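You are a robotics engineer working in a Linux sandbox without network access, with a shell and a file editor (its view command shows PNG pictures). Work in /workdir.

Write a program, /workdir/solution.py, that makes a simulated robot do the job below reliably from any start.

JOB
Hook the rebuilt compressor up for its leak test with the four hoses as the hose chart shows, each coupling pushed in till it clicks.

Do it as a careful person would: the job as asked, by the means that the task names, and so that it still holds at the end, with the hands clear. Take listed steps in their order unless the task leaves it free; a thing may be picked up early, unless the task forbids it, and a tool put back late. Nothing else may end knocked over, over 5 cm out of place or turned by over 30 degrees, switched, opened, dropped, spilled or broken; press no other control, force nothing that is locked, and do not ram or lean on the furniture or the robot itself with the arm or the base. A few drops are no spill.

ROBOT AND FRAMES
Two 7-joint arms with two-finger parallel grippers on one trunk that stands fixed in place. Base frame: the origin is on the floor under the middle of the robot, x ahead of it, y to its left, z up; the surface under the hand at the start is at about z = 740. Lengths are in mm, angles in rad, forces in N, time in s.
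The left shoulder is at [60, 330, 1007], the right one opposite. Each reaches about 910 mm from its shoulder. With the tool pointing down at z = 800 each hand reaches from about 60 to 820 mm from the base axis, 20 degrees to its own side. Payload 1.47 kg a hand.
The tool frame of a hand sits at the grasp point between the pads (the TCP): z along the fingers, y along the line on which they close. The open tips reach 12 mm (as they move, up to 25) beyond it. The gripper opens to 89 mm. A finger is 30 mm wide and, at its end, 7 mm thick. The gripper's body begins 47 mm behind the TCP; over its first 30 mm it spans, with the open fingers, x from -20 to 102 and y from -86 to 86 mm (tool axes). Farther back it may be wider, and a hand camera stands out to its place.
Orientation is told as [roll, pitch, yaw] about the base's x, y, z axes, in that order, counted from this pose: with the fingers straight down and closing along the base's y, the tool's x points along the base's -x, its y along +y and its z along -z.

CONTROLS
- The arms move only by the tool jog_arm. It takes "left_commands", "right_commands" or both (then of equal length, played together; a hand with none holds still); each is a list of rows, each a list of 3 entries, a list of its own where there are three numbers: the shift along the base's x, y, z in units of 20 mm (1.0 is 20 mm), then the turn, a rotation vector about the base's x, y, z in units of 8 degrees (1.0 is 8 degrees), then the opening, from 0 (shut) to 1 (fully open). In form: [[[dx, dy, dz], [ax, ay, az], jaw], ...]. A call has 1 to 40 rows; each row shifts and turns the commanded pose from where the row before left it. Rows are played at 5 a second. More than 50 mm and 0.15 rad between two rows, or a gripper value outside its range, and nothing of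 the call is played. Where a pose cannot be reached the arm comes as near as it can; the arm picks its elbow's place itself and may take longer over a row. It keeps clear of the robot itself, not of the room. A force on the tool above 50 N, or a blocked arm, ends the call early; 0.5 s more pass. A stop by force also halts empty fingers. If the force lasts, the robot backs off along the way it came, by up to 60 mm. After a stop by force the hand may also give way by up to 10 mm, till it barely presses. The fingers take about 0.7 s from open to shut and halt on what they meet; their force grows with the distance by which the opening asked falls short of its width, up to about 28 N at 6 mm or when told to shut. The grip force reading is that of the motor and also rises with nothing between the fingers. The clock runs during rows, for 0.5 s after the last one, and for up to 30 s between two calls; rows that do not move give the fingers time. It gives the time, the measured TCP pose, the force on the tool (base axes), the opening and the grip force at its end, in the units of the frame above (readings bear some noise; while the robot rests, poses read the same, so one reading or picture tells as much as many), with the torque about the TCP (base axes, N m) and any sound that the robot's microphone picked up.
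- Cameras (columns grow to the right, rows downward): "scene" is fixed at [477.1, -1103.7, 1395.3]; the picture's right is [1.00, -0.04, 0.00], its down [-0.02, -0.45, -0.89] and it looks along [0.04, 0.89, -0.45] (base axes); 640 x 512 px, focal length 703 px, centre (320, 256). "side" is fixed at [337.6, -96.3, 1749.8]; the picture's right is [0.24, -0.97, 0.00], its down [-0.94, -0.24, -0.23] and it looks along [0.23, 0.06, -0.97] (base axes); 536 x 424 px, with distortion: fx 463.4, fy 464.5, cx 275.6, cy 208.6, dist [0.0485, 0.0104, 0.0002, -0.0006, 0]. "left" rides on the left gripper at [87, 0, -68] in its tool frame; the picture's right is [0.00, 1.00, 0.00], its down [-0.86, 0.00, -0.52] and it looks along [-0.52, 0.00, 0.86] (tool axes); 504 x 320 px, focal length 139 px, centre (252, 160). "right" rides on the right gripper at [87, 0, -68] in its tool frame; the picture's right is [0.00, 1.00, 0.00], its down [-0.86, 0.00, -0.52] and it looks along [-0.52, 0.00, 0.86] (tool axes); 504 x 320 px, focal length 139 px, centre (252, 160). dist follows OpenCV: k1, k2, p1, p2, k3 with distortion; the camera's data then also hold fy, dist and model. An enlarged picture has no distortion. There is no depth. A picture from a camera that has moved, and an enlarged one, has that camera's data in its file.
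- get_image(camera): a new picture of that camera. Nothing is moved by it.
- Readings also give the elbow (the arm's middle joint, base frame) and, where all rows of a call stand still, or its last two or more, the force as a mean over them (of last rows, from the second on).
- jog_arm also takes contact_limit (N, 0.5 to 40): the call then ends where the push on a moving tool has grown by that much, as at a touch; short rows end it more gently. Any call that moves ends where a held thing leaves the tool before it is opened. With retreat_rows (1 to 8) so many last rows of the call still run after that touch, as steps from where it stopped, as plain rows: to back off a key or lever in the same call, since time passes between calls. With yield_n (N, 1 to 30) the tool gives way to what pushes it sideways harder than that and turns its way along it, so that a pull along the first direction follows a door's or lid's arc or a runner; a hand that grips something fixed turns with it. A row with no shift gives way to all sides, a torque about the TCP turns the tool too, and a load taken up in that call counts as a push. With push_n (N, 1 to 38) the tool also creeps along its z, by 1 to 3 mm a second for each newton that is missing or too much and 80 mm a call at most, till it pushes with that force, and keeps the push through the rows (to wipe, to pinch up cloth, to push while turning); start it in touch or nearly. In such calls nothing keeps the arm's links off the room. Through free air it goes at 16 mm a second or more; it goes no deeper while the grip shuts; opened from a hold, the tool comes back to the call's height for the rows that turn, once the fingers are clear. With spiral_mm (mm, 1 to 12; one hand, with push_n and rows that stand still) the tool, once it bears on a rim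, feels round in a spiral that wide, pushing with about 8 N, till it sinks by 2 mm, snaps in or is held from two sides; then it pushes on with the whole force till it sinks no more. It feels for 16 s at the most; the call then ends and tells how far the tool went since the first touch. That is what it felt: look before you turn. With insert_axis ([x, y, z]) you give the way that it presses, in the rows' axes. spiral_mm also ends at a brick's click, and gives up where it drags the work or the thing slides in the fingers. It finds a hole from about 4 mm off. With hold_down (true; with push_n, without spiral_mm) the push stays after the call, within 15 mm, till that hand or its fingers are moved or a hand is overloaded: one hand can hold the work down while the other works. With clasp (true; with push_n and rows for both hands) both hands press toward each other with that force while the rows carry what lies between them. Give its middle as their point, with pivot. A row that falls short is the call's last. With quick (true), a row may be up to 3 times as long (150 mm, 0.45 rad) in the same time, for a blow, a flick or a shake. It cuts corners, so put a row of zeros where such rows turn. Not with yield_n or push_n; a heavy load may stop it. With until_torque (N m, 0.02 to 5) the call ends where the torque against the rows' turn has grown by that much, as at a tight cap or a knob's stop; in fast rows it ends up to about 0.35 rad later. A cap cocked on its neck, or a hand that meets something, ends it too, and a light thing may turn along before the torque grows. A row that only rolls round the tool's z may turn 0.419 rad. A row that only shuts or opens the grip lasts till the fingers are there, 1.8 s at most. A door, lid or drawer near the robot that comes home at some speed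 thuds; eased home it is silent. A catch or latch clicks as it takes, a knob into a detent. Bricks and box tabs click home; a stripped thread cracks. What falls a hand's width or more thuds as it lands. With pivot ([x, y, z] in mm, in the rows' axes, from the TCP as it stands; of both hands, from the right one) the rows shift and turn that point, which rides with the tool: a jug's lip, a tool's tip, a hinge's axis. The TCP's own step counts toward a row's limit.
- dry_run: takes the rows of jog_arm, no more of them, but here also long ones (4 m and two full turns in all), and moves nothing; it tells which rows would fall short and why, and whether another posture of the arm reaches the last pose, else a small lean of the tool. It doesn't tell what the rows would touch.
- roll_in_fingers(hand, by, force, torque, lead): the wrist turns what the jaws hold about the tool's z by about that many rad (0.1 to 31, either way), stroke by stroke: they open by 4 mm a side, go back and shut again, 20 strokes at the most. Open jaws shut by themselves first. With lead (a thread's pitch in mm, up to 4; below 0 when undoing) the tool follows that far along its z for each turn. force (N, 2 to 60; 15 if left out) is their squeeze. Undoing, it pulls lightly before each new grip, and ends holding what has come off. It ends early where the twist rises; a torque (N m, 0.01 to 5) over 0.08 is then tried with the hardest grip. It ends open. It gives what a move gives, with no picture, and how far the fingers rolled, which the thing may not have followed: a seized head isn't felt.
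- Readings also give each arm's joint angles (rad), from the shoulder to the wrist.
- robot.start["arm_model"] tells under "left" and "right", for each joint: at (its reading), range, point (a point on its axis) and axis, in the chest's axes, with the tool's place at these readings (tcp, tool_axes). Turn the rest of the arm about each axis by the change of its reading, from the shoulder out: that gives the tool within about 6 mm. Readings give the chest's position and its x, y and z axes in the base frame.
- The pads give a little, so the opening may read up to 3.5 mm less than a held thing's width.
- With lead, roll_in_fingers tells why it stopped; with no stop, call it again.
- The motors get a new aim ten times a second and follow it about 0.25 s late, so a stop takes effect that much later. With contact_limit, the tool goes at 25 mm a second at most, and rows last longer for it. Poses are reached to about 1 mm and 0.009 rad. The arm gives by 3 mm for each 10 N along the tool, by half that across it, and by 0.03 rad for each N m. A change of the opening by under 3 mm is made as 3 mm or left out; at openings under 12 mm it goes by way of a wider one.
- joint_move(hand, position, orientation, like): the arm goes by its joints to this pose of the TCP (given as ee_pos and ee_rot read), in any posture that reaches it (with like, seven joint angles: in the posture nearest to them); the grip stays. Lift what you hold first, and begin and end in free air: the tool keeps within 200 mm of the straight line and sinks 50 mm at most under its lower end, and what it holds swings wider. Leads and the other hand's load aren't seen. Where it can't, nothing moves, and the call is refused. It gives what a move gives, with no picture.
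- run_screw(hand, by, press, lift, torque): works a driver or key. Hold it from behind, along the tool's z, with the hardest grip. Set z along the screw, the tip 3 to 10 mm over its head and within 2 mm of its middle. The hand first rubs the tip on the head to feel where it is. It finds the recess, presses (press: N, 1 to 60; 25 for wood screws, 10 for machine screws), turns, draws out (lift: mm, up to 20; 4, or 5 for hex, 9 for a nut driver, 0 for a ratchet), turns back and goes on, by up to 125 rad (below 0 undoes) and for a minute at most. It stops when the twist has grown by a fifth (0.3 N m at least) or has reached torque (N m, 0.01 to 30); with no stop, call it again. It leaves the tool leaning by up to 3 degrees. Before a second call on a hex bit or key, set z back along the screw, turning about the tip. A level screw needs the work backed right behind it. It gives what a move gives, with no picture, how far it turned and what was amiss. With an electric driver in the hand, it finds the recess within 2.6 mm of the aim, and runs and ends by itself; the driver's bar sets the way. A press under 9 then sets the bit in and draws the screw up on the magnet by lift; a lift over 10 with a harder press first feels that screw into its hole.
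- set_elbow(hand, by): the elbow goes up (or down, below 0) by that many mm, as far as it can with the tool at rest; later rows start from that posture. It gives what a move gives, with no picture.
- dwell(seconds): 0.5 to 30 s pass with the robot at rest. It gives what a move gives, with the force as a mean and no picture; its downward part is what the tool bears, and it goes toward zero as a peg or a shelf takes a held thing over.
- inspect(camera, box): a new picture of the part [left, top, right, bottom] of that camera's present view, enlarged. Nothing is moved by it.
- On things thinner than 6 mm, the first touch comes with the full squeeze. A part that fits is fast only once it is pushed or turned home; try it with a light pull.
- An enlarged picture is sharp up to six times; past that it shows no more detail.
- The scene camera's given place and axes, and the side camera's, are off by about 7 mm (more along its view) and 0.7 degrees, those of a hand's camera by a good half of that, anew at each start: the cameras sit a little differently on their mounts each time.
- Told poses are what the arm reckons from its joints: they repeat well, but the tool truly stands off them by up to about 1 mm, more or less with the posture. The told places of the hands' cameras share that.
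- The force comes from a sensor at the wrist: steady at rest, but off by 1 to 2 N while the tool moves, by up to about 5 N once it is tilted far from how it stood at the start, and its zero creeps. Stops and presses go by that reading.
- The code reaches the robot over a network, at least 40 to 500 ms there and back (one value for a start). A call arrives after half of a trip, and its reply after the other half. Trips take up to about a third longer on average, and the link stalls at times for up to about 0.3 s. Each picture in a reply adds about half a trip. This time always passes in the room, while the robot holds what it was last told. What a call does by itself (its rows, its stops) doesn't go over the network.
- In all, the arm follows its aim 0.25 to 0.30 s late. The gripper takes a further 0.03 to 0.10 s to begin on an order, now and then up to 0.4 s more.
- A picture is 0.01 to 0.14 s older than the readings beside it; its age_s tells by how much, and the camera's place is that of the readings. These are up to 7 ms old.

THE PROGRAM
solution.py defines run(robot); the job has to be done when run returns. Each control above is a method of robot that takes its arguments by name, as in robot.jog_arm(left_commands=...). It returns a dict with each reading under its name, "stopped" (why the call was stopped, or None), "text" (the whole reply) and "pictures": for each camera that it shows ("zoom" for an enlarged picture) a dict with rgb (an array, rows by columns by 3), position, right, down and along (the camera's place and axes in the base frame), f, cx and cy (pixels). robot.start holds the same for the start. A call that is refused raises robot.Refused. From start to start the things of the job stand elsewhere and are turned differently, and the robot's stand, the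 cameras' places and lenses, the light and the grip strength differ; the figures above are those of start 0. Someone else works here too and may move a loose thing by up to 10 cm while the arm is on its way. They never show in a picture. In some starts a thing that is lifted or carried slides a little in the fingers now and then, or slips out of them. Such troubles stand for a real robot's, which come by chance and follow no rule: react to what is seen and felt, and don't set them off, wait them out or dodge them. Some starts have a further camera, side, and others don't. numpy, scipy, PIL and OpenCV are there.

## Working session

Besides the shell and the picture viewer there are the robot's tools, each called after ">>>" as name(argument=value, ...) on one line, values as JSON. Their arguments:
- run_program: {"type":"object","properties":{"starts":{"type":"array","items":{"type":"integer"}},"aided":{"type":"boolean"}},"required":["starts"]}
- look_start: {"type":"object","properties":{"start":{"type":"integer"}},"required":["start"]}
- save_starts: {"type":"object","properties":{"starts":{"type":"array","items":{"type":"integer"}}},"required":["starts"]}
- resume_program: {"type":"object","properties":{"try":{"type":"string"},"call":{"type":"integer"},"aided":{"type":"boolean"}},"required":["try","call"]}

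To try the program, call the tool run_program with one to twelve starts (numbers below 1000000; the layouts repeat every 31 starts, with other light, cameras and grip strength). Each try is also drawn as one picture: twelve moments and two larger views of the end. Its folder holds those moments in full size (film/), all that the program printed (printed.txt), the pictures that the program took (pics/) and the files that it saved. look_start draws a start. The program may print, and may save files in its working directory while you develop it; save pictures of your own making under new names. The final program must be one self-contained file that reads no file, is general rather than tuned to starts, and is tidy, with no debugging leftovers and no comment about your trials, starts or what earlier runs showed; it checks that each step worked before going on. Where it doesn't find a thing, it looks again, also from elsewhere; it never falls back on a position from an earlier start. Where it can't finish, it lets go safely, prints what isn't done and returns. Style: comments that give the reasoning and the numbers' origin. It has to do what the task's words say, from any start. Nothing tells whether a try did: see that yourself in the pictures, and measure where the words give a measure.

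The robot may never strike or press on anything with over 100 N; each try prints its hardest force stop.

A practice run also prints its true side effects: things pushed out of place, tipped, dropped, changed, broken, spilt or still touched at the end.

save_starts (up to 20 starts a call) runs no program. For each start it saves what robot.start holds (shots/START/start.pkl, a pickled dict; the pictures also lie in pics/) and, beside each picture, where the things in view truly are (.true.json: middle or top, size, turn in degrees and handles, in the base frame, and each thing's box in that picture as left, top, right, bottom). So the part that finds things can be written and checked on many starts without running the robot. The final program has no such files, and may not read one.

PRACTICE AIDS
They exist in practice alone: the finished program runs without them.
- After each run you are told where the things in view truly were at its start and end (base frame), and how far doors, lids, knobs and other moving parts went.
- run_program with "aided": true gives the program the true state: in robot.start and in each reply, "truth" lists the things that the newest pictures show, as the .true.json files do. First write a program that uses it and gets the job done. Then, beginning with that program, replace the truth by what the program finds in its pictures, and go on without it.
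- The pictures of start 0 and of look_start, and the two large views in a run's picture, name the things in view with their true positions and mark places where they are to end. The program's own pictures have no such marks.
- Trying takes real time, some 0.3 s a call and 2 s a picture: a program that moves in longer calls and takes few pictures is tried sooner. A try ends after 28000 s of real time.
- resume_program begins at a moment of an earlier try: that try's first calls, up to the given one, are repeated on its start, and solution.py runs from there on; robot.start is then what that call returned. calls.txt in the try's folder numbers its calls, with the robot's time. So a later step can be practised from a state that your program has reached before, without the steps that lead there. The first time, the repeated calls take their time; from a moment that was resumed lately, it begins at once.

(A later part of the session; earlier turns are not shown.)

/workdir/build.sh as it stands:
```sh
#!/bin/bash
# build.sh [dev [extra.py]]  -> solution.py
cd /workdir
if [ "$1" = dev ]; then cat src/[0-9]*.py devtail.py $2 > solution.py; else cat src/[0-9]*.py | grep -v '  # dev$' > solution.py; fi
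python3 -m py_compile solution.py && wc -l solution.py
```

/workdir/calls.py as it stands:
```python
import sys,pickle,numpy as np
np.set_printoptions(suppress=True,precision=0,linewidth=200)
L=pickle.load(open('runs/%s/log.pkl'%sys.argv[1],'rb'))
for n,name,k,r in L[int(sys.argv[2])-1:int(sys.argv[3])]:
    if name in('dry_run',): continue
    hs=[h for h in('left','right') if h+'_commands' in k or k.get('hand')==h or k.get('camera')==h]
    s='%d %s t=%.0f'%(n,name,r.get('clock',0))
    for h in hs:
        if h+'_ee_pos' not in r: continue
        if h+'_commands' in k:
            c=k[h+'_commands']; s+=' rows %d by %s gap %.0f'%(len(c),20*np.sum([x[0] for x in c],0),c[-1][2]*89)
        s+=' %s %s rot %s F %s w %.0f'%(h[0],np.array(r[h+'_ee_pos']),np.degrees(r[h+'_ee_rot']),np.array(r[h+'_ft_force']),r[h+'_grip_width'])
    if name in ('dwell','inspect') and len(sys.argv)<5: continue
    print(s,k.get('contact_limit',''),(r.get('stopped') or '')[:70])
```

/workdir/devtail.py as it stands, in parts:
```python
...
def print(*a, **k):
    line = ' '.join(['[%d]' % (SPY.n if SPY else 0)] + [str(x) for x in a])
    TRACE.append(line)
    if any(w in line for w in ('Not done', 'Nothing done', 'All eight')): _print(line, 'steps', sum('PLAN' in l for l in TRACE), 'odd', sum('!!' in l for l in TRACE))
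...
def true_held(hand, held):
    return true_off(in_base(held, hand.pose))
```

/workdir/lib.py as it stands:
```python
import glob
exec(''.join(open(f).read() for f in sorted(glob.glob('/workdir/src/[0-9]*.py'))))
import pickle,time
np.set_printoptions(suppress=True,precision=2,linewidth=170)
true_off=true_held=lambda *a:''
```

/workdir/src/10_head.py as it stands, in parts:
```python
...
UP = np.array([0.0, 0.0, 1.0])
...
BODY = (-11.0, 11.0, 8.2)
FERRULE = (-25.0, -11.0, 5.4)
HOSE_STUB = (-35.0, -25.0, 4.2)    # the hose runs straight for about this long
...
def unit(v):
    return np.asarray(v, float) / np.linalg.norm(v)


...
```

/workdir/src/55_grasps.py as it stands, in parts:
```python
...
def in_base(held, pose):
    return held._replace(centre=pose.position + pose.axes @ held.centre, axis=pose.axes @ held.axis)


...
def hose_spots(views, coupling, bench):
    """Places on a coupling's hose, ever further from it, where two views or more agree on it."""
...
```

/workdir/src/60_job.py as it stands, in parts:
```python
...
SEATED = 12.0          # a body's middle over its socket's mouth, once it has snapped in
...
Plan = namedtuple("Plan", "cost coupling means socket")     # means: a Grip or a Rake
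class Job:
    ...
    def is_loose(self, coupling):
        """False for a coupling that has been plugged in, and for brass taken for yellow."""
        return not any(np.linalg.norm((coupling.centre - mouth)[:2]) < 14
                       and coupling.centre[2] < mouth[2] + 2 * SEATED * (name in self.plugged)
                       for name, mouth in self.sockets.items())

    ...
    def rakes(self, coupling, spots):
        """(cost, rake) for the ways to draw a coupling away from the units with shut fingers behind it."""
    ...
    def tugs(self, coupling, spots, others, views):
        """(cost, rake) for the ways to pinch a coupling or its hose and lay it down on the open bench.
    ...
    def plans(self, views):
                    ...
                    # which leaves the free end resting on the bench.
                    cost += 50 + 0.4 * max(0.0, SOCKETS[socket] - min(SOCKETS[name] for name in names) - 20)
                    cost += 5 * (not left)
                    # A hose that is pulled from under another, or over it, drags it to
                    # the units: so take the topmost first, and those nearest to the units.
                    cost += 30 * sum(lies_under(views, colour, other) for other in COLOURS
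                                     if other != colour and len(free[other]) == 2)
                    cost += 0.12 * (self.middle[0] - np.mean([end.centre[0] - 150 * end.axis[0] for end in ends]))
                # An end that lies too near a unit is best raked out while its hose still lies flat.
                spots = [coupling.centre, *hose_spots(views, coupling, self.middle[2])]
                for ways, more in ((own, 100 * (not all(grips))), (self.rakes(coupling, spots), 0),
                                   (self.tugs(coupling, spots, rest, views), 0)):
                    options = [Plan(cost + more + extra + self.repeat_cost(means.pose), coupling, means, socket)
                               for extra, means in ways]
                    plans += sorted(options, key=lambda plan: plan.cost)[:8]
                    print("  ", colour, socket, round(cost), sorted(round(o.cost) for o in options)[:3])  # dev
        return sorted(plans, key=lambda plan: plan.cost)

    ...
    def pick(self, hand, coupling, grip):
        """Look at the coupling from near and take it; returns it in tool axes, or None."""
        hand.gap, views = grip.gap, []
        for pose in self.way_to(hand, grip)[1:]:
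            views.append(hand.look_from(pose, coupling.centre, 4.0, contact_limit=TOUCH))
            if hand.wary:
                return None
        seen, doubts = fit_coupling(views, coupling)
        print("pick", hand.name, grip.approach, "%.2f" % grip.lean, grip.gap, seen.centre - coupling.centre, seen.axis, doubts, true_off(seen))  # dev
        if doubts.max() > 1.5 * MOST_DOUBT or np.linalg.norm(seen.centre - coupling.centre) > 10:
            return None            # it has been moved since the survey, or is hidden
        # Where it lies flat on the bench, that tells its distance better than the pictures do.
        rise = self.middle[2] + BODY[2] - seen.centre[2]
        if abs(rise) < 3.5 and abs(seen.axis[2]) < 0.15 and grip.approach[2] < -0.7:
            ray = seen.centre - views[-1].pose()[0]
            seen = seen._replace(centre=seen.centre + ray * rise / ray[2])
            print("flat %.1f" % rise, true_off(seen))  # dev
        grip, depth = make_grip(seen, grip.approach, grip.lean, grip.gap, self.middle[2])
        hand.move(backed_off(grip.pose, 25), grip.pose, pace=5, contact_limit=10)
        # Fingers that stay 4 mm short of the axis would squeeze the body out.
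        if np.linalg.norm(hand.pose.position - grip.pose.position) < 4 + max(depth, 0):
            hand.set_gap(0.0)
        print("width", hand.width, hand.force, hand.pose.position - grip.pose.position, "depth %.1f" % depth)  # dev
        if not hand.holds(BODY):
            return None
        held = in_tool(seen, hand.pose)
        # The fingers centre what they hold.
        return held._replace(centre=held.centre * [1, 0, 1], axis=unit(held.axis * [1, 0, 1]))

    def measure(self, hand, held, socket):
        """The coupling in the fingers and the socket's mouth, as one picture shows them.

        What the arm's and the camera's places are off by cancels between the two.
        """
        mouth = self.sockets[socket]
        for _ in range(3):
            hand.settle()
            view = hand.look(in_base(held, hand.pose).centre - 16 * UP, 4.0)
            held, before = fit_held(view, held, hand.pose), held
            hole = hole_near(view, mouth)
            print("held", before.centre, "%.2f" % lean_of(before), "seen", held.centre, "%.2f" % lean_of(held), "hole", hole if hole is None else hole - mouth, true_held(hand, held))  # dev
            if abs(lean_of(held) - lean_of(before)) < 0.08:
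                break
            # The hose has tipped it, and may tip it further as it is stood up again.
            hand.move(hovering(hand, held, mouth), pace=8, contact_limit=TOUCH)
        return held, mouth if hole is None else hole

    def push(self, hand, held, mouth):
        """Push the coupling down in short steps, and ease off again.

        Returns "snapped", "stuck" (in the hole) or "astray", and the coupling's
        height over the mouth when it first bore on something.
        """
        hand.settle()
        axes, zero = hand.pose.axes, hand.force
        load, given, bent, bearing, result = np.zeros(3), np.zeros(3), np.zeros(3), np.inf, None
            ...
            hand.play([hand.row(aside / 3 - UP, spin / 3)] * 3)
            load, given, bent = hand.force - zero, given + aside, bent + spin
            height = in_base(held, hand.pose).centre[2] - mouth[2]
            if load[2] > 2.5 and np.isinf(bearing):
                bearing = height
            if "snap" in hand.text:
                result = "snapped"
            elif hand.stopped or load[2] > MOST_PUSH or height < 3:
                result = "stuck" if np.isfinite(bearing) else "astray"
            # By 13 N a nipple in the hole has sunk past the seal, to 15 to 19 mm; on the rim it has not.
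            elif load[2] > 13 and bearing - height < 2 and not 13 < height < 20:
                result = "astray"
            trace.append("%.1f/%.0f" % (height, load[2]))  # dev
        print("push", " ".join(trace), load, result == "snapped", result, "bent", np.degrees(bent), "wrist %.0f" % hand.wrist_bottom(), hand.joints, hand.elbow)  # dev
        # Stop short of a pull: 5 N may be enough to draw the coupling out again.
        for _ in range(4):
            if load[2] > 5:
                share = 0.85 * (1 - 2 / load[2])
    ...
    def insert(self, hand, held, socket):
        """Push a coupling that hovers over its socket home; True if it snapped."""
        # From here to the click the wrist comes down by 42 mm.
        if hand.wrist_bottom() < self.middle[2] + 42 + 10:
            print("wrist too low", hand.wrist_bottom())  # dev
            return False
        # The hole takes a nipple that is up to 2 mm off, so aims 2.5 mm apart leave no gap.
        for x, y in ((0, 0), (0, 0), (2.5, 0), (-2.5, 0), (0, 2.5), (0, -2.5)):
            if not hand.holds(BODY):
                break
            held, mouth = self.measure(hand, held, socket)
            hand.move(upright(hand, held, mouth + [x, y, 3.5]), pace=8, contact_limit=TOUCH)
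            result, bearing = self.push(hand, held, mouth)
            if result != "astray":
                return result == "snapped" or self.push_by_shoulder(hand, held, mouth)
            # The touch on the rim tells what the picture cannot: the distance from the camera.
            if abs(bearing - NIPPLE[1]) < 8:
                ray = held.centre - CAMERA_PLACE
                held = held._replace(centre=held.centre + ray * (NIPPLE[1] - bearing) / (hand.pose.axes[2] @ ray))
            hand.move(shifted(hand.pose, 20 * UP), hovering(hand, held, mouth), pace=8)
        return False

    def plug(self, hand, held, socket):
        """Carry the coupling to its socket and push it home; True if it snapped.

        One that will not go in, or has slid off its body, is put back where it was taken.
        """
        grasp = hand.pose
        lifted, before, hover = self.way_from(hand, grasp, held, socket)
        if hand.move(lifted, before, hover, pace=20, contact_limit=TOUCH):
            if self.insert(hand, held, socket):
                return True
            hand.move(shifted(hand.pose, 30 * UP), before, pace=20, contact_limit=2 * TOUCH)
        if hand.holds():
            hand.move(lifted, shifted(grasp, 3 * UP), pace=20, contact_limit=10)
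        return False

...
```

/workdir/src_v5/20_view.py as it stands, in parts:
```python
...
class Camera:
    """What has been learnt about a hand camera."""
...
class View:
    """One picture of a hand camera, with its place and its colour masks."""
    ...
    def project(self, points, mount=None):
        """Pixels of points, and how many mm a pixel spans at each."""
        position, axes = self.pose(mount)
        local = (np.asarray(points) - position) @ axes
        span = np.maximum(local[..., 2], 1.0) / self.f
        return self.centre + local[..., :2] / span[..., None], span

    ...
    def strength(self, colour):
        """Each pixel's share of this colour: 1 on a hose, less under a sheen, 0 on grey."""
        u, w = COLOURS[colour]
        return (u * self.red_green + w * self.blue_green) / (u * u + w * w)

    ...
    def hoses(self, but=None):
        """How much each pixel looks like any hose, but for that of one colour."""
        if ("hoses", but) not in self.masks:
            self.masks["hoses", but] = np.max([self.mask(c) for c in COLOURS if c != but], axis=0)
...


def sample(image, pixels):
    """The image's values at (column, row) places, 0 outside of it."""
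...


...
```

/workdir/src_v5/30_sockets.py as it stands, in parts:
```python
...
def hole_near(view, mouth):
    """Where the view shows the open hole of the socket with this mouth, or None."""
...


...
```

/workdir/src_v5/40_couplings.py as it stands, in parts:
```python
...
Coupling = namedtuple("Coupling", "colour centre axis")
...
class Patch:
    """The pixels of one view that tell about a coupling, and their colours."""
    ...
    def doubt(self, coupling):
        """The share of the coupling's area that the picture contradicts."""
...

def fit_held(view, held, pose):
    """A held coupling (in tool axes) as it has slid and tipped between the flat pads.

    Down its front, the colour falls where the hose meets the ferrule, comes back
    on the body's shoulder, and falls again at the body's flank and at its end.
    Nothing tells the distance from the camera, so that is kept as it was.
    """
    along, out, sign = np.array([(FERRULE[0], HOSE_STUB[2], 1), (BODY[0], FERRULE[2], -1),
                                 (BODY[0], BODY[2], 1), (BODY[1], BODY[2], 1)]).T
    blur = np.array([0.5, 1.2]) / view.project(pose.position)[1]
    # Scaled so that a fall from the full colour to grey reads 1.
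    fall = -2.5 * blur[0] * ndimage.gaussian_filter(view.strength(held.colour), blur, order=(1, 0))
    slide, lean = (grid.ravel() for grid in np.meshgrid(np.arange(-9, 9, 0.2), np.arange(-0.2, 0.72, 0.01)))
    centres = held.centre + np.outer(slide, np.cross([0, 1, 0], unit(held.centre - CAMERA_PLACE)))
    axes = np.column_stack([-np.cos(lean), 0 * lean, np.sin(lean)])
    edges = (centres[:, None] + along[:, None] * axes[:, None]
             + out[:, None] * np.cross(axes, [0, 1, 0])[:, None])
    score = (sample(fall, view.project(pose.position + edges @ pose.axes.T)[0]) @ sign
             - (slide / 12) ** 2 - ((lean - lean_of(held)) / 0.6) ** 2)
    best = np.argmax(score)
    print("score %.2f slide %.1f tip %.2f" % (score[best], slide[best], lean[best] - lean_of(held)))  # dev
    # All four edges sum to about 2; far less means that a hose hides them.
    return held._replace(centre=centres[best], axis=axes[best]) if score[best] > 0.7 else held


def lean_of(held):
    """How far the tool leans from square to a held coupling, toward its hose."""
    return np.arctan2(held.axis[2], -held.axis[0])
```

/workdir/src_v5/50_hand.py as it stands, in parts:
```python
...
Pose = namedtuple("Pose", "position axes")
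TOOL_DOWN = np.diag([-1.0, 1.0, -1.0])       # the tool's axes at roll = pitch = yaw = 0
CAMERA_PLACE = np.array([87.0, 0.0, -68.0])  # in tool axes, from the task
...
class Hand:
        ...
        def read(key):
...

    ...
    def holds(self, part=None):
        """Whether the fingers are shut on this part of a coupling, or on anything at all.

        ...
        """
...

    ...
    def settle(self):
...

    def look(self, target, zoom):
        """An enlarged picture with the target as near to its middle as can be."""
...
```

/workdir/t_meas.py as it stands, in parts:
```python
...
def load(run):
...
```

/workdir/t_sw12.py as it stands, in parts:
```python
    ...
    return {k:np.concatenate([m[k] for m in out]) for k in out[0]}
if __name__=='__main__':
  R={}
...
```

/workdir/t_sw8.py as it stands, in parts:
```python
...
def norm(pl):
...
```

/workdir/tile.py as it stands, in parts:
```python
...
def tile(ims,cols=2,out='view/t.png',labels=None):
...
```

```bash
cd /workdir && python3 - <<'E'
import pickle
from tile import tile
P=[];lab=[]
for run,calls in (('021_start75',(84,87)),('021_start74',(322,325,357))):
    L=pickle.load(open('runs/%s/log.pkl'%run,'rb'))
    for n,name,k,r in L:
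        if n in calls:
            for p in r.get('pictures',{}).values(): P.append(p['rgb'][...,::-1].copy()); lab.append('%s %d'%(run[-2:],n))
import cv2
P.append(cv2.resize(cv2.imread('runs/021_start75/film/03_155s.png')[100:420,60:564],(504,320))); lab.append('film')
tile(P,3,labels=lab)
E
grep -E "held|score|push" runs/021_start74/trace.txt | sed -n '/^\[4[67]/,$p' | grep -E "held" | cut -c1-170 | sed -n '1,3p;9,11p;17,24p'
```

```text
[478] held [-6.58  0.   19.38] 0.26 seen [-5.76  0.   20.25] 0.16 hole [-0.22  0.2   0.  ] ERR [0.85 0.3  1.27] tilt 6/0
[481] held [-5.76  0.   20.25] 0.16 seen [-5.9   0.   20.11] 0.16 hole [-0.14  0.39  0.  ] ERR [ 0.22 -0.53  1.28] tilt 1/4
[492] held [-6.55  0.   20.73] 0.16 seen [-9.31  0.   17.83] 0.02 hole [-0.15  0.14  0.  ] ERR [-1.44  0.75 -2.65] tilt 9/4
[625] held [-6.4 -0.  20.3] 0.25 seen [-7.23  0.   19.43] -0.08 hole [-0.   -0.04  0.  ] ERR [-1.66  0.8  -0.25] tilt 19/4
[628] held [-7.23  0.   19.43] -0.08 seen [-7.64  0.   18.99] -0.11 hole [-0.04  0.19  0.  ] ERR [-2.92  1.41 -0.5 ] tilt 17/1
[638] held [-7.    0.   18.41] -0.11 seen [-7.    0.   18.41] 0.01 hole [-0.3   0.51  0.  ] ERR [-2.69  1.31  0.01] tilt 10/1
[725] held [-5.72 -0.   22.36] 0.26 seen [-4.46 -0.   23.65] 0.15 hole [-0.01  0.15  0.  ] ERR [1.14 0.25 0.76] tilt 6/3
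[728] held [-4.46 -0.   23.65] 0.15 seen [-4.74  0.   23.37] 0.15 hole [-0.23  0.29  0.  ] ERR [ 0.86 -0.47  0.64] tilt 2/1
[819] held [-6.13 -0.   22.89] 0.26 seen [-5.99 -0.   23.03] 0.20 hole [-0.2   0.47  0.  ] ERR [0.36 0.17 0.66] tilt 3/3
[882] held [-6.79 -0.   20.31] 0.26 seen [-5.96 -0.   21.19] 0.26 hole [-0.18 -0.01  0.  ] ERR [0.45 0.1  1.47] tilt 0/0
```

View /workdir/view/t.png

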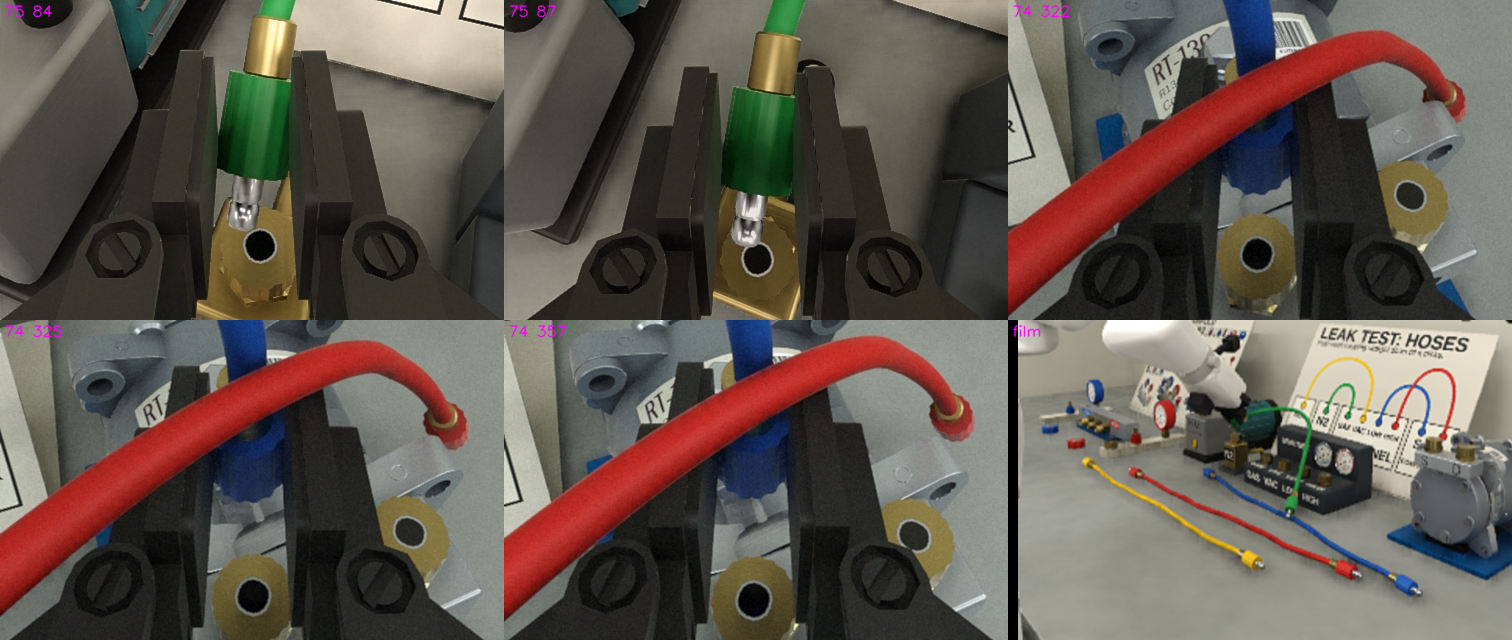

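```bash
cd /workdir && python3 - <<'E'
import glob,re,collections,numpy as np
R=[]
for f in sorted(glob.glob('runs/01[6-9]_*/trace.txt')+glob.glob('runs/021_*/trace.txt')):
    for s in open(f).read().split('====='):
        m=re.search(r'pick (\w+) \[(.*?)\] (\S+) (\S+).*?tilt (\d+)/',s); w=re.search(r'width (\S+) .*depth (\S+)',s)
        H=re.findall(r'\[(\d+)\] held .*?\] (\S+) seen \[.*?\] (\S+) hole (None|\[.*?\]).*tilt (\d+)/(\d+)',s); sc=re.findall(r'score (\S+)',s)
        if not(m and w and H): continue
        R.append((f[5:-10].replace('_start','/'),re.search(r'PLAN \w+ \w+ (\w+)',s)[1],int(m[5]),float(w[2]),H,sc,'True snapped' in s))
t=np.array([int(r[4][0][5]) for r in R]); fl=np.array([r[2]>78 for r in R])
for k in (fl,~fl): print(k.sum(),np.percentile(t[k],[50,75,90,97,100]))
print('scores',np.percentile([float(r[5][0]) for r in R],[0,1,3,10,50,100]))
for r in R:
    if int(r[4][0][5])>9 or abs(int(r[4][0][5])-int(r[4][0][4]))>6 or float(r[5][0])<1.2: print(r[:4],[(h[0],h[2],h[4]+'/'+h[5],s,h[3][:1]) for h,s in zip(r[4],r[5])][:3],r[6])
print('hole none',sum(r[4][0][3]=='None' for r in R))
E
```

```text
217 [ 1.    1.    3.    4.52 53.  ]
222 [1. 1. 2. 3. 5.]
scores [0.75   1.1094 1.48   1.54   1.71   2.68  ]
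('018/21', 'INLET', 56, 2.0) [('225', '0.65', '2/1', '0.75', '[')] True
('019/34', 'N2', 44, 2.0) [('316', '0.57', '2/0', '1.01', '[')] True
('019/57', 'INLET', 61, 2.0) [('318', '0.44', '0/1', '1.19', 'N')] True
('019/61', 'INLET', 61, 2.0) [('417', '0.54', '4/3', '0.84', '[')] True
('021/64', 'LOW', 90, -0.3) [('393', '-0.10', '20/47', '1.06', 'N'), ('396', '-0.20', '22/44', '1.68', '['), ('399', '-0.20', '22/43', '1.70', '[')] False
('021/74', 'S', 90, -0.2) [('322', '-0.04', '17/0', '2.03', '['), ('325', '-0.19', '21/4', '1.65', '['), ('328', '-0.20', '22/4', '1.66', '[')] False
('021/74', 'S', 68, 2.0) [('625', '-0.08', '19/4', '2.20', '['), ('628', '-0.11', '17/1', '2.12', '['), ('638', '0.01', '10/1', '2.07', '[')] False
('021/75', 'N2', 90, -0.1) [('84', '0.69', '24/53', '0.89', 'N'), ('87', '0.70', '0/77', '1.65', 'N')] False
hole none 5
```

```bash
cd /workdir && cp -r src src_v6 && python3 - <<'E'
p='src/40_couplings.py'; s=open(p).read()
s=s.replace('''    fall = -2.5 * blur[0] * ndimage.gaussian_filter(view.strength(held.colour), blur, order=(1, 0))
''','''    fall = -2.5 * blur[0] * ndimage.gaussian_filter(view.strength(held.colour), blur, order=(1, 0))
    # The edges of another hose that lies over the fingers do not count.
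    fall *= 1 - ndimage.maximum_filter(view.hoses(but=held.colour), int(6 * blur[0]))
''')
s=s.replace("np.arange(-0.2, 0.72, 0.01)","np.arange(-0.3, 1.0, 0.01)")
open(p,'w').write(s)
E
cat > t_held.py <<'E'
# offline fit_held on logged pictures, against the logged (old) result and the truth
from lib import *
import lib,sys,glob,re,io,contextlib
def one(run):
    T=open(run+'/trace.txt').read(); L=pickle.load(open(run+'/log.pkl','rb')); byn={n:(name,k,r) for n,name,k,r in L}
    cams={'left':Camera(),'right':Camera()}
    mo=eval(re.findall(r'mounts (.*)',T)[-1].replace('array','np.array'))
    for c,(a,b) in zip(cams.values(),mo): c.mount=np.concatenate([a,np.radians(b)])
    for n,name,k,r in L:
        if name=='inspect' and cams[k['camera']].cast is None: View(r['pictures']['zoom'],cams[k['camera']])
    out=[]
    for s in T.split('====='):
        m=re.search(r'PLAN (\w+) (\w+) (\w+)',s); h=re.search(r'\[(\d+)\] held \[(.*?)\] (\S+) seen \[(.*?)\] (\S+) hole.*ERR \[(.*?)\] tilt \d+/(\d+)',s)
        if not h: continue
        n=int(h[1]); r=byn[n][2]; hand=m[1]; rr=byn[n-1][2]
        pose=Pose(np.array(rr[hand+'_ee_pos']),Rotation.from_euler('xyz',rr[hand+'_ee_rot']).as_matrix()@TOOL_DOWN)
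        l=float(h[3]); held=Coupling(m[2],np.array(h[2].split(),float),np.array([-np.cos(l),0,np.sin(l)]))
        b=io.StringIO()
        with contextlib.redirect_stdout(b): new=fit_held(View(r['pictures']['zoom'],cams[hand]),held,pose)
        old=np.array(h[4].split(),float); err=np.array(h[6].split(),float); e2=err+pose.axes@(new.centre-old)
        out.append((run[5:],n,m[3],l,float(h[5]),lean_of(new),int(h[7]),err,e2,b.getvalue().split()[1]))
    return out
if __name__=='__main__':
    from multiprocessing import Pool
    R=sum(Pool(4).map(one,sorted(glob.glob('runs/01[89]_*')+glob.glob('runs/021_*'))),[])
    print(len(R),'dlean',np.percentile([abs(r[5]-r[3]) for r in R],[50,90,98]))
    for r in R:
        if abs(r[5]-r[4])>0.025 or np.abs(r[7]-r[8]).max()>0.5 or abs(r[5]-r[3])>0.09: print(*r[:3],'%.2f old %.2f new %.2f'%r[3:6],'true',r[6],r[7],r[8].round(1),r[9])
E
python3 t_held.py
```

```text
243 dlean [0.01 0.05 0.07]
018_start24 211 N2 0.26 old 0.28 new 0.22 true 0 [-1.   -0.46  1.42] [-0.8 -0.5  1.5] 0.91
018_start24 258 GAS 0.44 old 0.39 new 0.63 true 1 [ 0.55 -0.13  0.78] [-1.6 -0.1  0.1] 1.14
019_start57 84 N2 0.26 old 0.26 new 0.20 true 1 [ 0.27  0.7  -0.8 ] [ 0.3  0.7 -0.8] 1.14
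019_start57 130 GAS 0.26 old 0.26 new 0.21 true 1 [ 0.02 -0.35  1.16] [ 0.  -0.3  1.2] 1.11
019_start57 365 HIGH 0.26 old 0.26 new 0.21 true 1 [-0.48  0.04  0.17] [-0.5  0.   0.2] 1.34
019_start61 178 GAS 0.27 old 0.23 new 0.20 true 1 [ 2.02 -1.58 -0.14] [ 2.  -1.6 -0.1] 1.13
021_start64 393 LOW 0.26 old -0.10 new -0.29 true 47 [0.78 0.99 5.73] [-1.5  0.7  4.5] 1.14
021_start71 84 N2 0.27 old 0.27 new 0.22 true 1 [-0.19  0.62  1.64] [-0.   0.7  1.7] 1.06
021_start72 84 N2 0.26 old 0.27 new 0.21 true 0 [-0.7  -0.19  0.25] [-0.5 -0.1  0.4] 1.14
021_start72 130 GAS 0.26 old 0.26 new 0.21 true 1 [0.04 0.35 1.08] [0.2 0.4 1.2] 1.13
021_start74 322 S 0.26 old -0.04 new 0.43 true 0 [-2.07  1.2  -0.09] [-4.7  2.1 -1.6] 0.80
021_start74 478 S 0.26 old 0.16 new 0.26 true 0 [0.85 0.3  1.27] [0.2 0.5 0.9] 1.29
021_start74 625 S 0.25 old -0.08 new 0.18 true 4 [-1.66  0.8  -0.25] [ 0.8 -0.1  1.2] 1.39
021_start74 725 S 0.26 old 0.15 new 0.21 true 3 [1.14 0.25 0.76] [0.6 0.4 0.5] 0.95
021_start75 84 N2 0.25 old 0.69 new 0.69 true 53 [-6.44 -2.97  3.27] [-6.4 -3.   3.3] 0.88
```

```bash
cd /workdir && python3 - <<'E'
p='src/40_couplings.py'; s=open(p).read()
s=s.replace('''    fall *= 1 - ndimage.maximum_filter(view.hoses(but=held.colour), int(6 * blur[0]))
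''','''    others = ndimage.minimum_filter(view.hoses(but=held.colour), int(6 * blur[0]))
    fall *= 1 - ndimage.maximum_filter(others, int(12 * blur[0]))
''')
s=s.replace("np.arange(-0.3, 1.0, 0.01)","lean_of(held) + np.arange(-0.1, 0.105, 0.01)")
open(p,'w').write(s)
s=open('t_held.py').read()
s=s.replace("new=fit_held(View(r['pictures']['zoom'],cams[hand]),held,pose)","view=View(r['pictures']['zoom'],cams[hand]); new=fit_held(view,held,pose)")
s=s.replace("b.getvalue().split()[1]))","b.getvalue().split()[1],Patch(view,in_base(new,pose)).doubt(in_base(new,pose))))")
s=s.replace("or abs(r[5]-r[3])>0.09:","or float(r[9])<1.2 or r[10]>np.percentile([q[10] for q in R],96):").replace(",r[9])\n",",r[9],'doubt %.2f'%r[10])\n")
s+="    print('doubts',np.percentile([r[10] for r in R],[10,50,90]))\n"
open('t_held.py','w').write(s)
E
python3 t_held.py
```

```text
243 dlean [0.01 0.04 0.07]
018_start21 225 INLET 0.61 old 0.65 new 0.65 true 1 [-1.43  1.25  0.14] [-1.4  1.3  0.1] 0.75 doubt 0.56
018_start23 132 D 0.26 old 0.24 new 0.24 true 1 [-0.05  0.56  0.4 ] [-0.1  0.6  0.4] 1.69 doubt 0.70
019_start34 316 N2 0.61 old 0.57 new 0.57 true 0 [-1.2   0.48  0.03] [-1.2  0.5  0. ] 1.01 doubt 0.49
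019_start57 318 INLET 0.44 old 0.44 new 0.44 true 1 [ 0.21  0.52 -0.84] [ 0.2  0.5 -0.8] 1.19 doubt 0.53
019_start59 242 D 0.26 old 0.27 new 0.27 true 0 [ 0.06 -0.28  2.59] [ 0.1 -0.3  2.6] 1.54 doubt 0.62
019_start61 417 INLET 0.61 old 0.54 new 0.54 true 3 [-0.65 -0.67  0.11] [-0.7 -0.7  0.1] 0.84 doubt 0.42
021_start64 393 LOW 0.26 old -0.10 new 0.20 true 47 [0.78 0.99 5.73] [-2.7  0.6  3.8] 0.91 doubt 0.89
021_start67 362 D 0.26 old 0.27 new 0.27 true 0 [0.13 0.83 1.71] [0.1 0.8 1.7] 1.59 doubt 0.68
021_start70 176 HIGH 0.26 old 0.27 new 0.27 true 1 [-1.23  0.    0.12] [-1.2 -0.   0.1] 1.61 doubt 0.62
021_start71 297 HIGH 0.26 old 0.26 new 0.26 true 1 [-1.46  0.65  1.06] [-1.5  0.6  1.1] 1.63 doubt 0.62
021_start71 345 D 0.26 old 0.28 new 0.28 true 2 [-0.06 -0.74 -3.3 ] [-0.1 -0.7 -3.3] 1.65 doubt 0.63
021_start72 228 D 0.26 old 0.26 new 0.26 true 1 [ 0.78 -0.05  0.85] [ 0.8 -0.   0.8] 1.85 doubt 0.66
021_start74 322 S 0.26 old -0.04 new 0.27 true 0 [-2.07  1.2  -0.09] [0.2 0.4 1.3] 0.78 doubt 0.22
021_start74 478 S 0.26 old 0.16 new 0.27 true 0 [0.85 0.3  1.27] [0.2 0.5 0.9] 1.26 doubt 0.24
021_start74 625 S 0.25 old -0.08 new 0.18 true 4 [-1.66  0.8  -0.25] [ 0.8 -0.1  1.2] 1.39 doubt 0.28
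021_start74 725 S 0.26 old 0.15 new 0.23 true 3 [1.14 0.25 0.76] [0.6 0.4 0.5] 0.82 doubt 0.27
021_start75 84 N2 0.25 old 0.69 new 0.19 true 53 [-6.44 -2.97  3.27] [-3.  -1.8  5.4] 0.81 doubt 0.93
021_start76 311 HIGH 0.27 old 0.31 new 0.31 true 3 [ 0.32  0.25 -0.07] [ 0.3  0.3 -0.1] 1.74 doubt 0.62
doubts [0.31 0.42 0.55]
```

```bash
cd /workdir && python3 - <<'E'
p='src/40_couplings.py'; s=open(p).read()
old=s[s.index("def fit_held"):s.index("def lean_of")]
new='''def fit_held(view, held, pose):
    """A held coupling (in tool axes) as it has slid between the flat pads; None if it has swung round.

    Down its front, the colour falls where the hose meets the ferrule, comes back
    on the body's shoulder, and falls again at the body's flank and at its end.
    Nothing tells the distance from the camera, so that is kept as it was.
    """
    along, out, sign = np.array([(FERRULE[0], HOSE_STUB[2], 1), (BODY[0], FERRULE[2], -1),
                                 (BODY[0], BODY[2], 1), (BODY[1], BODY[2], 1)]).T
    blur = np.array([0.5, 1.2]) / view.project(pose.position)[1]
    # Scaled so that a fall from the full colour to grey reads 1.
    fall = -2.5 * blur[0] * ndimage.gaussian_filter(view.strength(held.colour), blur, order=(1, 0))
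    # The edges of another hose, over 3 mm wide, that lies across the fingers do not count.
    others = ndimage.minimum_filter(view.hoses(but=held.colour), int(6 * blur[0]))
    fall *= 1 - ndimage.maximum_filter(others, int(12 * blur[0]))
    slide, tip = (grid.ravel() for grid in np.meshgrid(np.arange(-9, 9, 0.2), np.linspace(-0.1, 0.1, 21)))
    centres = held.centre + np.outer(slide, np.cross([0, 1, 0], unit(held.centre - CAMERA_PLACE)))
    axes = np.column_stack([-np.cos(lean_of(held) + tip), 0 * tip, np.sin(lean_of(held) + tip)])
    edges = (centres[:, None] + along[:, None] * axes[:, None]
             + out[:, None] * np.cross(axes, [0, 1, 0])[:, None])
    score = (sample(fall, view.project(pose.position + edges @ pose.axes.T)[0]) @ sign
             - (slide / 12) ** 2 - (tip / 0.6) ** 2)
    best = np.argmax(score)
    fitted = held._replace(centre=centres[best], axis=axes[best])
    seen = in_base(fitted, pose)
    print("score %.2f slide %.1f tip %.2f doubt %.2f" % (score[best], slide[best], tip[best], Patch(view, seen).doubt(seen)))  # dev
    # All four edges sum to about 1.7.  Far less means that they are hidden or,
    # if the picture contradicts the outline too, that they are not there.
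    if score[best] < 1.2 and Patch(view, seen).doubt(seen) > 0.72:
        return None
    return fitted if score[best] > 0.7 else held


'''
s=s.replace(old,new); open(p,'w').write(s)

p='src/60_job.py'; s=open(p).read()
old=s[s.index("    def measure("):s.index("    def push(")]
new='''    def measure(self, hand, held, socket):
        """The coupling in the fingers and the socket's mouth, as one picture shows them.

        What the arm's and the camera's places are off by cancels between the two.
        """
        hand.settle()
        view = hand.look(in_base(held, hand.pose).centre - 16 * UP, 4.0)
        hole = hole_near(view, self.sockets[socket])
        seen = fit_held(view, held, hand.pose)  # dev
        print("held", held.centre, "%.2f" % lean_of(held), "seen", seen and seen.centre, seen and "%.2f" % lean_of(seen), "hole", hole if hole is None else hole - self.sockets[socket], true_held(hand, seen or held), "" if seen else "!! swung")  # dev
        return fit_held(view, held, hand.pose), self.sockets[socket] if hole is None else hole

'''
s=s.replace(old,new)
s=s.replace('''                result = "stuck" if np.isfinite(bearing) else "astray"
''','''                # The hand gets this far past its first touch only if the pads slide down the body.
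                result = "stuck" if height < SEATED and SEATED + 3 < bearing < np.inf else "astray"
''')
s=s.replace('''            if not hand.holds(BODY):
                break
            held, mouth = self.measure(hand, held, socket)
''','''            held, mouth = self.measure(hand, held, socket)
            if not (held and hand.holds(BODY)):
                break
''')
s=s.replace('''        One that will not go in, or has slid off its body, is put back where it was taken.''','''        One that will not go in, or has shifted too far in the fingers, is put back where it was taken.''')
s=s.replace('''        return not any(np.linalg.norm((coupling.centre - mouth)[:2]) < 14
''','''        return not any(np.linalg.norm((coupling.centre - mouth)[:2]) < (22 if name in self.plugged else 14)
''')
old=s[s.index("                # An end that lies too near a unit is best"):s.index("                    options = [Plan(")]
new='''                # Unless both ends can be taken, a hose is best drawn out while it still lies flat.
                unready = 100 * (sum(map(bool, grips)) < len(names))
                spots = [coupling.centre, *hose_spots(views, coupling, self.middle[2])]
                for ways, more in ((own, unready), (self.rakes(coupling, spots), 0),
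                                   (self.tugs(coupling, spots, rest, views), 0)):
'''
s=s.replace(old,new)
open(p,'w').write(s)
E
grep -n "def in_tool" -B1 -A8 src/55_grasps.py | head -3; sed -i 's/view=View(r\[.pictures.\]\[.zoom.\],cams\[hand\]); new=fit_held(view,held,pose)/view=View(r["pictures"]["zoom"],cams[hand]); new=fit_held(view,held,pose)\n        if new is None: print("SWUNG",run,n); continue/' t_held.py; python3 t_held.py | grep -E "SWUNG|dlean|start74"; python3 odd.py 021_start64 021_start66 021_start70 021_start71 021_start72 021_start73 021_start76 021_start77 021_start81 021_start67 | grep -v "rake left\|rake right" | cut -c1-170 | head -90; python3 stats.py 021 | cut -c1-200
```

```text
73-
74:def in_tool(coupling, pose):
75-    return coupling._replace(centre=(coupling.centre - pose.position) @ pose.axes,
SWUNG runs/021_start64 393
SWUNG runs/021_start75 84
241 dlean [0.01 0.04 0.07]
021_start74 322 S 0.26 old -0.04 new 0.27 true 0 [-2.07  1.2  -0.09] [0.2 0.4 1.3] 0.78 doubt 0.22
021_start74 478 S 0.26 old 0.16 new 0.27 true 0 [0.85 0.3  1.27] [0.2 0.5 0.9] 1.26 doubt 0.24
021_start74 625 S 0.25 old -0.08 new 0.18 true 4 [-1.66  0.8  -0.25] [ 0.8 -0.1  1.2] 1.39 doubt 0.28
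021_start74 725 S 0.26 old 0.15 new 0.23 true 3 [1.14 0.25 0.76] [0.6 0.4 0.5] 0.82 doubt 0.27
start64    [356] PLAN left blue LOW Rake 108
start64    [382] PLAN left blue LOW Grip 76
   [388] pick left [-0. -0.03 -1. ] 0.26 28.0 [-0.78 1.18 -0.21] [0.02 1. 0.01] [0.06 0.06] ERR [-0.14 0.94 -0.13] tilt 90/90
   [390] width 16.4 [-0.7 -1. 0.3] [ 0.76 -0.1 0.15] depth -0.3
   [417] push 23.2/3 22.6/6 21.9/7 20.0/8 20.0/14 20.0/19 20.0/23 19.7/27 14.2/22 13.6/25 12.4/28 11.9/30 10.1/33 9.7/36 9.7/41 9.8/44 [-3.5 4.1 44.2] False
   [423] shoulder width 0.0 [-1. -1.5 -0.2] [ 0.49 -0.24 -0.53]
   [427] shoulder width 0.0 [-1. -1.5 -0.2] [-0.71 0.06 0.17]
   [429] !! ['heard: thud']
start66    [170] PLAN left green N2 Rake 108
start66    [196] PLAN left green GAS Rake 120
   [199] !! ['stopped in row 9: changed by as much as was asked; the commanded pose now li']
start66    [314] PLAN right blue S Rake 146
start70    [259] PLAN left blue LOW Rake 108
   [262] !! ['stopped in row 9: changed by as much as was asked; the commanded pose now li']
start70    [285] PLAN left yellow INLET Rake 131
start70    [311] PLAN right blue S RakeTug 147
start71    [260] PLAN left blue LOW Rake 110
   [263] !! ['stopped in row 10: changed by as much as was asked; the commanded pose now l']
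start71    [382] PLAN right blue S Rake 148
start71    [408] PLAN right blue S Rake 150
start72    [358] PLAN left blue LOW Rake 103
start72    [384] PLAN right blue S Rake 144
start73    [400] PLAN left green N2 Rake 112
   [403] !! ['stopped in row 9: changed by as much as was asked; the commanded pose now li']
start76    [73] PLAN left red HIGH Grip 77
   [79] pick left [-0. 0.02 -1. ] 0.26 22.0 [ 0.31 -1.09 0.65] [-0.04 1. 0.03] [0.07 0.07] ERR [-0.73 -0.37 0.03] tilt 91/91
   [81] width 16.3 [0.4 0. 0.5] [-0.3 -0.84 0.5 ] depth -0.7
start76    [201] PLAN left green N2 Rake 108
   [204] !! ['stopped in row 8: changed by as much as was asked; the commanded pose now li']
start76    [227] PLAN left green N2 Rake 112
start76    [346] PLAN left blue LOW Rake 110
start77    [357] PLAN left blue LOW Rake 103
start77    [383] PLAN right blue S Rake 144
start81    [358] PLAN left blue LOW Rake 108
   [361] !! ['stopped in row 9: changed by as much as was asked; the commanded pose now li']
start67    [399] PLAN left blue LOW Rake 107
start67    [425] PLAN right blue S RakeTug 142
021_start64 [423] shoulder width 0.0 [-1.  -1.5 -0.2] [ 0.49 -0.24 -0.53]
021_start64 [427] shoulder width 0.0 [-1.  -1.5 -0.2] [-0.71  0.06  0.17]
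021_start75 [111] shoulder width 0.0 [-1.6  1.1  0.4] [-0.65 -0.05  0.25]
021_start75 [115] shoulder width 0.0 [-2.   1.2  0. ] [0.05 0.05 0.15]
021_start75 [137] out of reach right GAS 65
021_start75 [140] out of reach right GAS 66
snap [16.0, 18.0, 22.0, 27.6, 30.0]
wrist [815.0, 822.4, 850.0, 925.6, 948.0]
eased [[0.1, 0.6, 1.7, 3.6, 8.6], [1.0, 2.6, 3.4, 4.6, 5.0]]
herr [[-6.4, -2.7, -0.6, 0.6, 1.7], [-3.0, -0.8, 0.1, 1.2, 1.8], [-3.3, -0.8, 0.4, 2.0, 5.9]]
low [955.2, 968.5, 985.5, 991.0, 992.9]
q5 [-3.0, -2.9, -2.8, -2.6, -2.4]
```

```bash
cd /workdir && sed -n '/^\[73\] PLAN/,/PLAN/p' runs/021_start76/trace.txt | grep -v "\]    [a-z]" | cut -c1-200 | head -14; python3 calls.py 021_start76 80 88 | cut -c1-200; grep -E "PLAN" runs/021_start76/trace.txt | tr '\n' ';'; echo; python3 calls.py 021_start64 389 393 | cut -c1-200;  python3 calls.py 021_start75 80 84 | cut -c1-200
```

```text
[73] PLAN left red HIGH Grip 77
[79] pick left [-0.    0.02 -1.  ] 0.26 22.0 [ 0.31 -1.09  0.65] [-0.04  1.    0.03] [0.07 0.07] ERR [-0.73 -0.37  0.03] tilt 91/91
[79] flat 0.2 ERR [-0.72 -0.56  0.18] tilt 91/91
[81] width 16.3 [0.4 0.  0.5] [-0.3  -0.84  0.5 ] depth -0.7
[87] go left [-0.03  0.03  0.01  0.    0.03 -0.03 -0.03] [ -70.9  542.9 1168. ]
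[87] =====
[95] go left [-0.04  0.03  0.01  0.    0.03 -0.03 -0.03] [ -72.1  543.  1168. ]
[103] go right [-0.05  0.04  0.01  0.    0.05 -0.05 -0.04] [ -72.7 -538.8 1172. ]
[103] loose [('yellow', [452.0, -207.0, 749.0], [0.1, -1.0, 0.1]), ('yellow', [419.0, 328.0, 747.0], [-0.1, 1.0, -0.0]), ('green', [536.0, -153.0, 747.0], [0.1, -1.0, -0.0]), ('green', [517.0, 272.0, 
[104] go right [-0.06  0.08 -0.01  0.01  0.04 -0.07 -0.05] [ 228.1 -469.9 1209.2]
[105] PLAN right yellow VAC Grip 94
80 jog_arm t=136 rows 9 by [ -0.  11. -43.] gap 22 l [549. 237. 769.] rot [ -0. -17.  92.] F [0. 0. 0.] w 22 10 
81 jog_arm t=138 rows 2 by [0. 0. 0.] gap 0 l [548. 237. 769.] rot [ -0. -17.  92.] F [0. 0. 0.] w 16  
82 jog_arm t=159 rows 29 by [ 114. -361.   86.] gap 0 l [ 637. -123.  863.] rot [   1.   75. -180.] F [-0.  0. -1.] w 16 15.0 
83 jog_arm t=176 rows 22 by [-89. 360. -91.] gap 0 l [548. 236. 771.] rot [  0. -16.  92.] F [ 0. -0.  0.] w 16 10 
84 jog_arm t=178 rows 2 by [0. 0. 0.] gap 32 l [548. 236. 771.] rot [  0. -16.  92.] F [ 1. -0.  0.] w 32  
85 jog_arm t=192 rows 18 by [-88. -31. 279.] gap 32 l [ 461.  205. 1050.] rot [ -0. -16.  92.] F [ 0. -0.  0.] w 32 15.0 
86 jog_arm t=195 rows 13 by [-31. 215.  30.] gap 28 l [ 429.  420. 1079.] rot [  0.  28. 180.] F [-0. -0.  0.] w 28  
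87 joint_move t=196 l [ 431.  420. 1081.] rot [  0.  28. 180.] F [-0. -0.  0.] w 28  
88 jog_arm t=199 rows 9 by [ -77. -319. -105.] gap 28 l [354. 102. 974.] rot [  -0.   33. -180.] F [ 0. -0.  0.] w 28  
[73] PLAN left red HIGH Grip 77;[105] PLAN right yellow VAC Grip 94;[153] PLAN left yellow INLET Grip 6;[201] PLAN left green N2 Rake 108;[227] PLAN left green N2 Rake 112;[253] PLAN right red D Grip 117;[300] PLAN right red HIGH Grip 4;[346] PLAN left blue LOW Rake 110;[372] PLAN left blue LOW Grip 77;[422] PLAN right blue S Grip 4;[470] PLAN right green GAS Grip 88;[518] PLAN left green N2 Grip 3;
389 jog_arm t=826 rows 10 by [ -0.  10. -43.] gap 28 l [510. 370. 769.] rot [  0. -16.  89.] F [-0. -1.  0.] w 28 10 
390 jog_arm t=828 rows 2 by [0. 0. 0.] gap 0 l [509. 371. 769.] rot [  0. -16.  89.] F [-1. -1.  0.] w 16  
391 jog_arm t=847 rows 27 by [ 154. -297.   86.] gap 0 l [663.  73. 855.] rot [  -1.   75. -173.] F [-2. -1.  0.] w 17 15.0 
80 jog_arm t=135 rows 10 by [ -0.   9. -43.] gap 28 l [552. 286. 768.] rot [  0. -15.  91.] F [ 0.  0. -0.] w 28 10 
81 jog_arm t=136 rows 2 by [0. 0. 0.] gap 0 l [552. 286. 768.] rot [  0. -15.  91.] F [ 0.  1. -0.] w 16  
82 jog_arm t=147 rows 28 by [112. -70. 105.] gap 0 l [664. 216. 872.] rot [  -0.   75. -161.] F [-3.  2.  0.] w 18 15.0 
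```

```bash
cd /workdir && ./build.sh dev
```

```text
1425 solution.py
```

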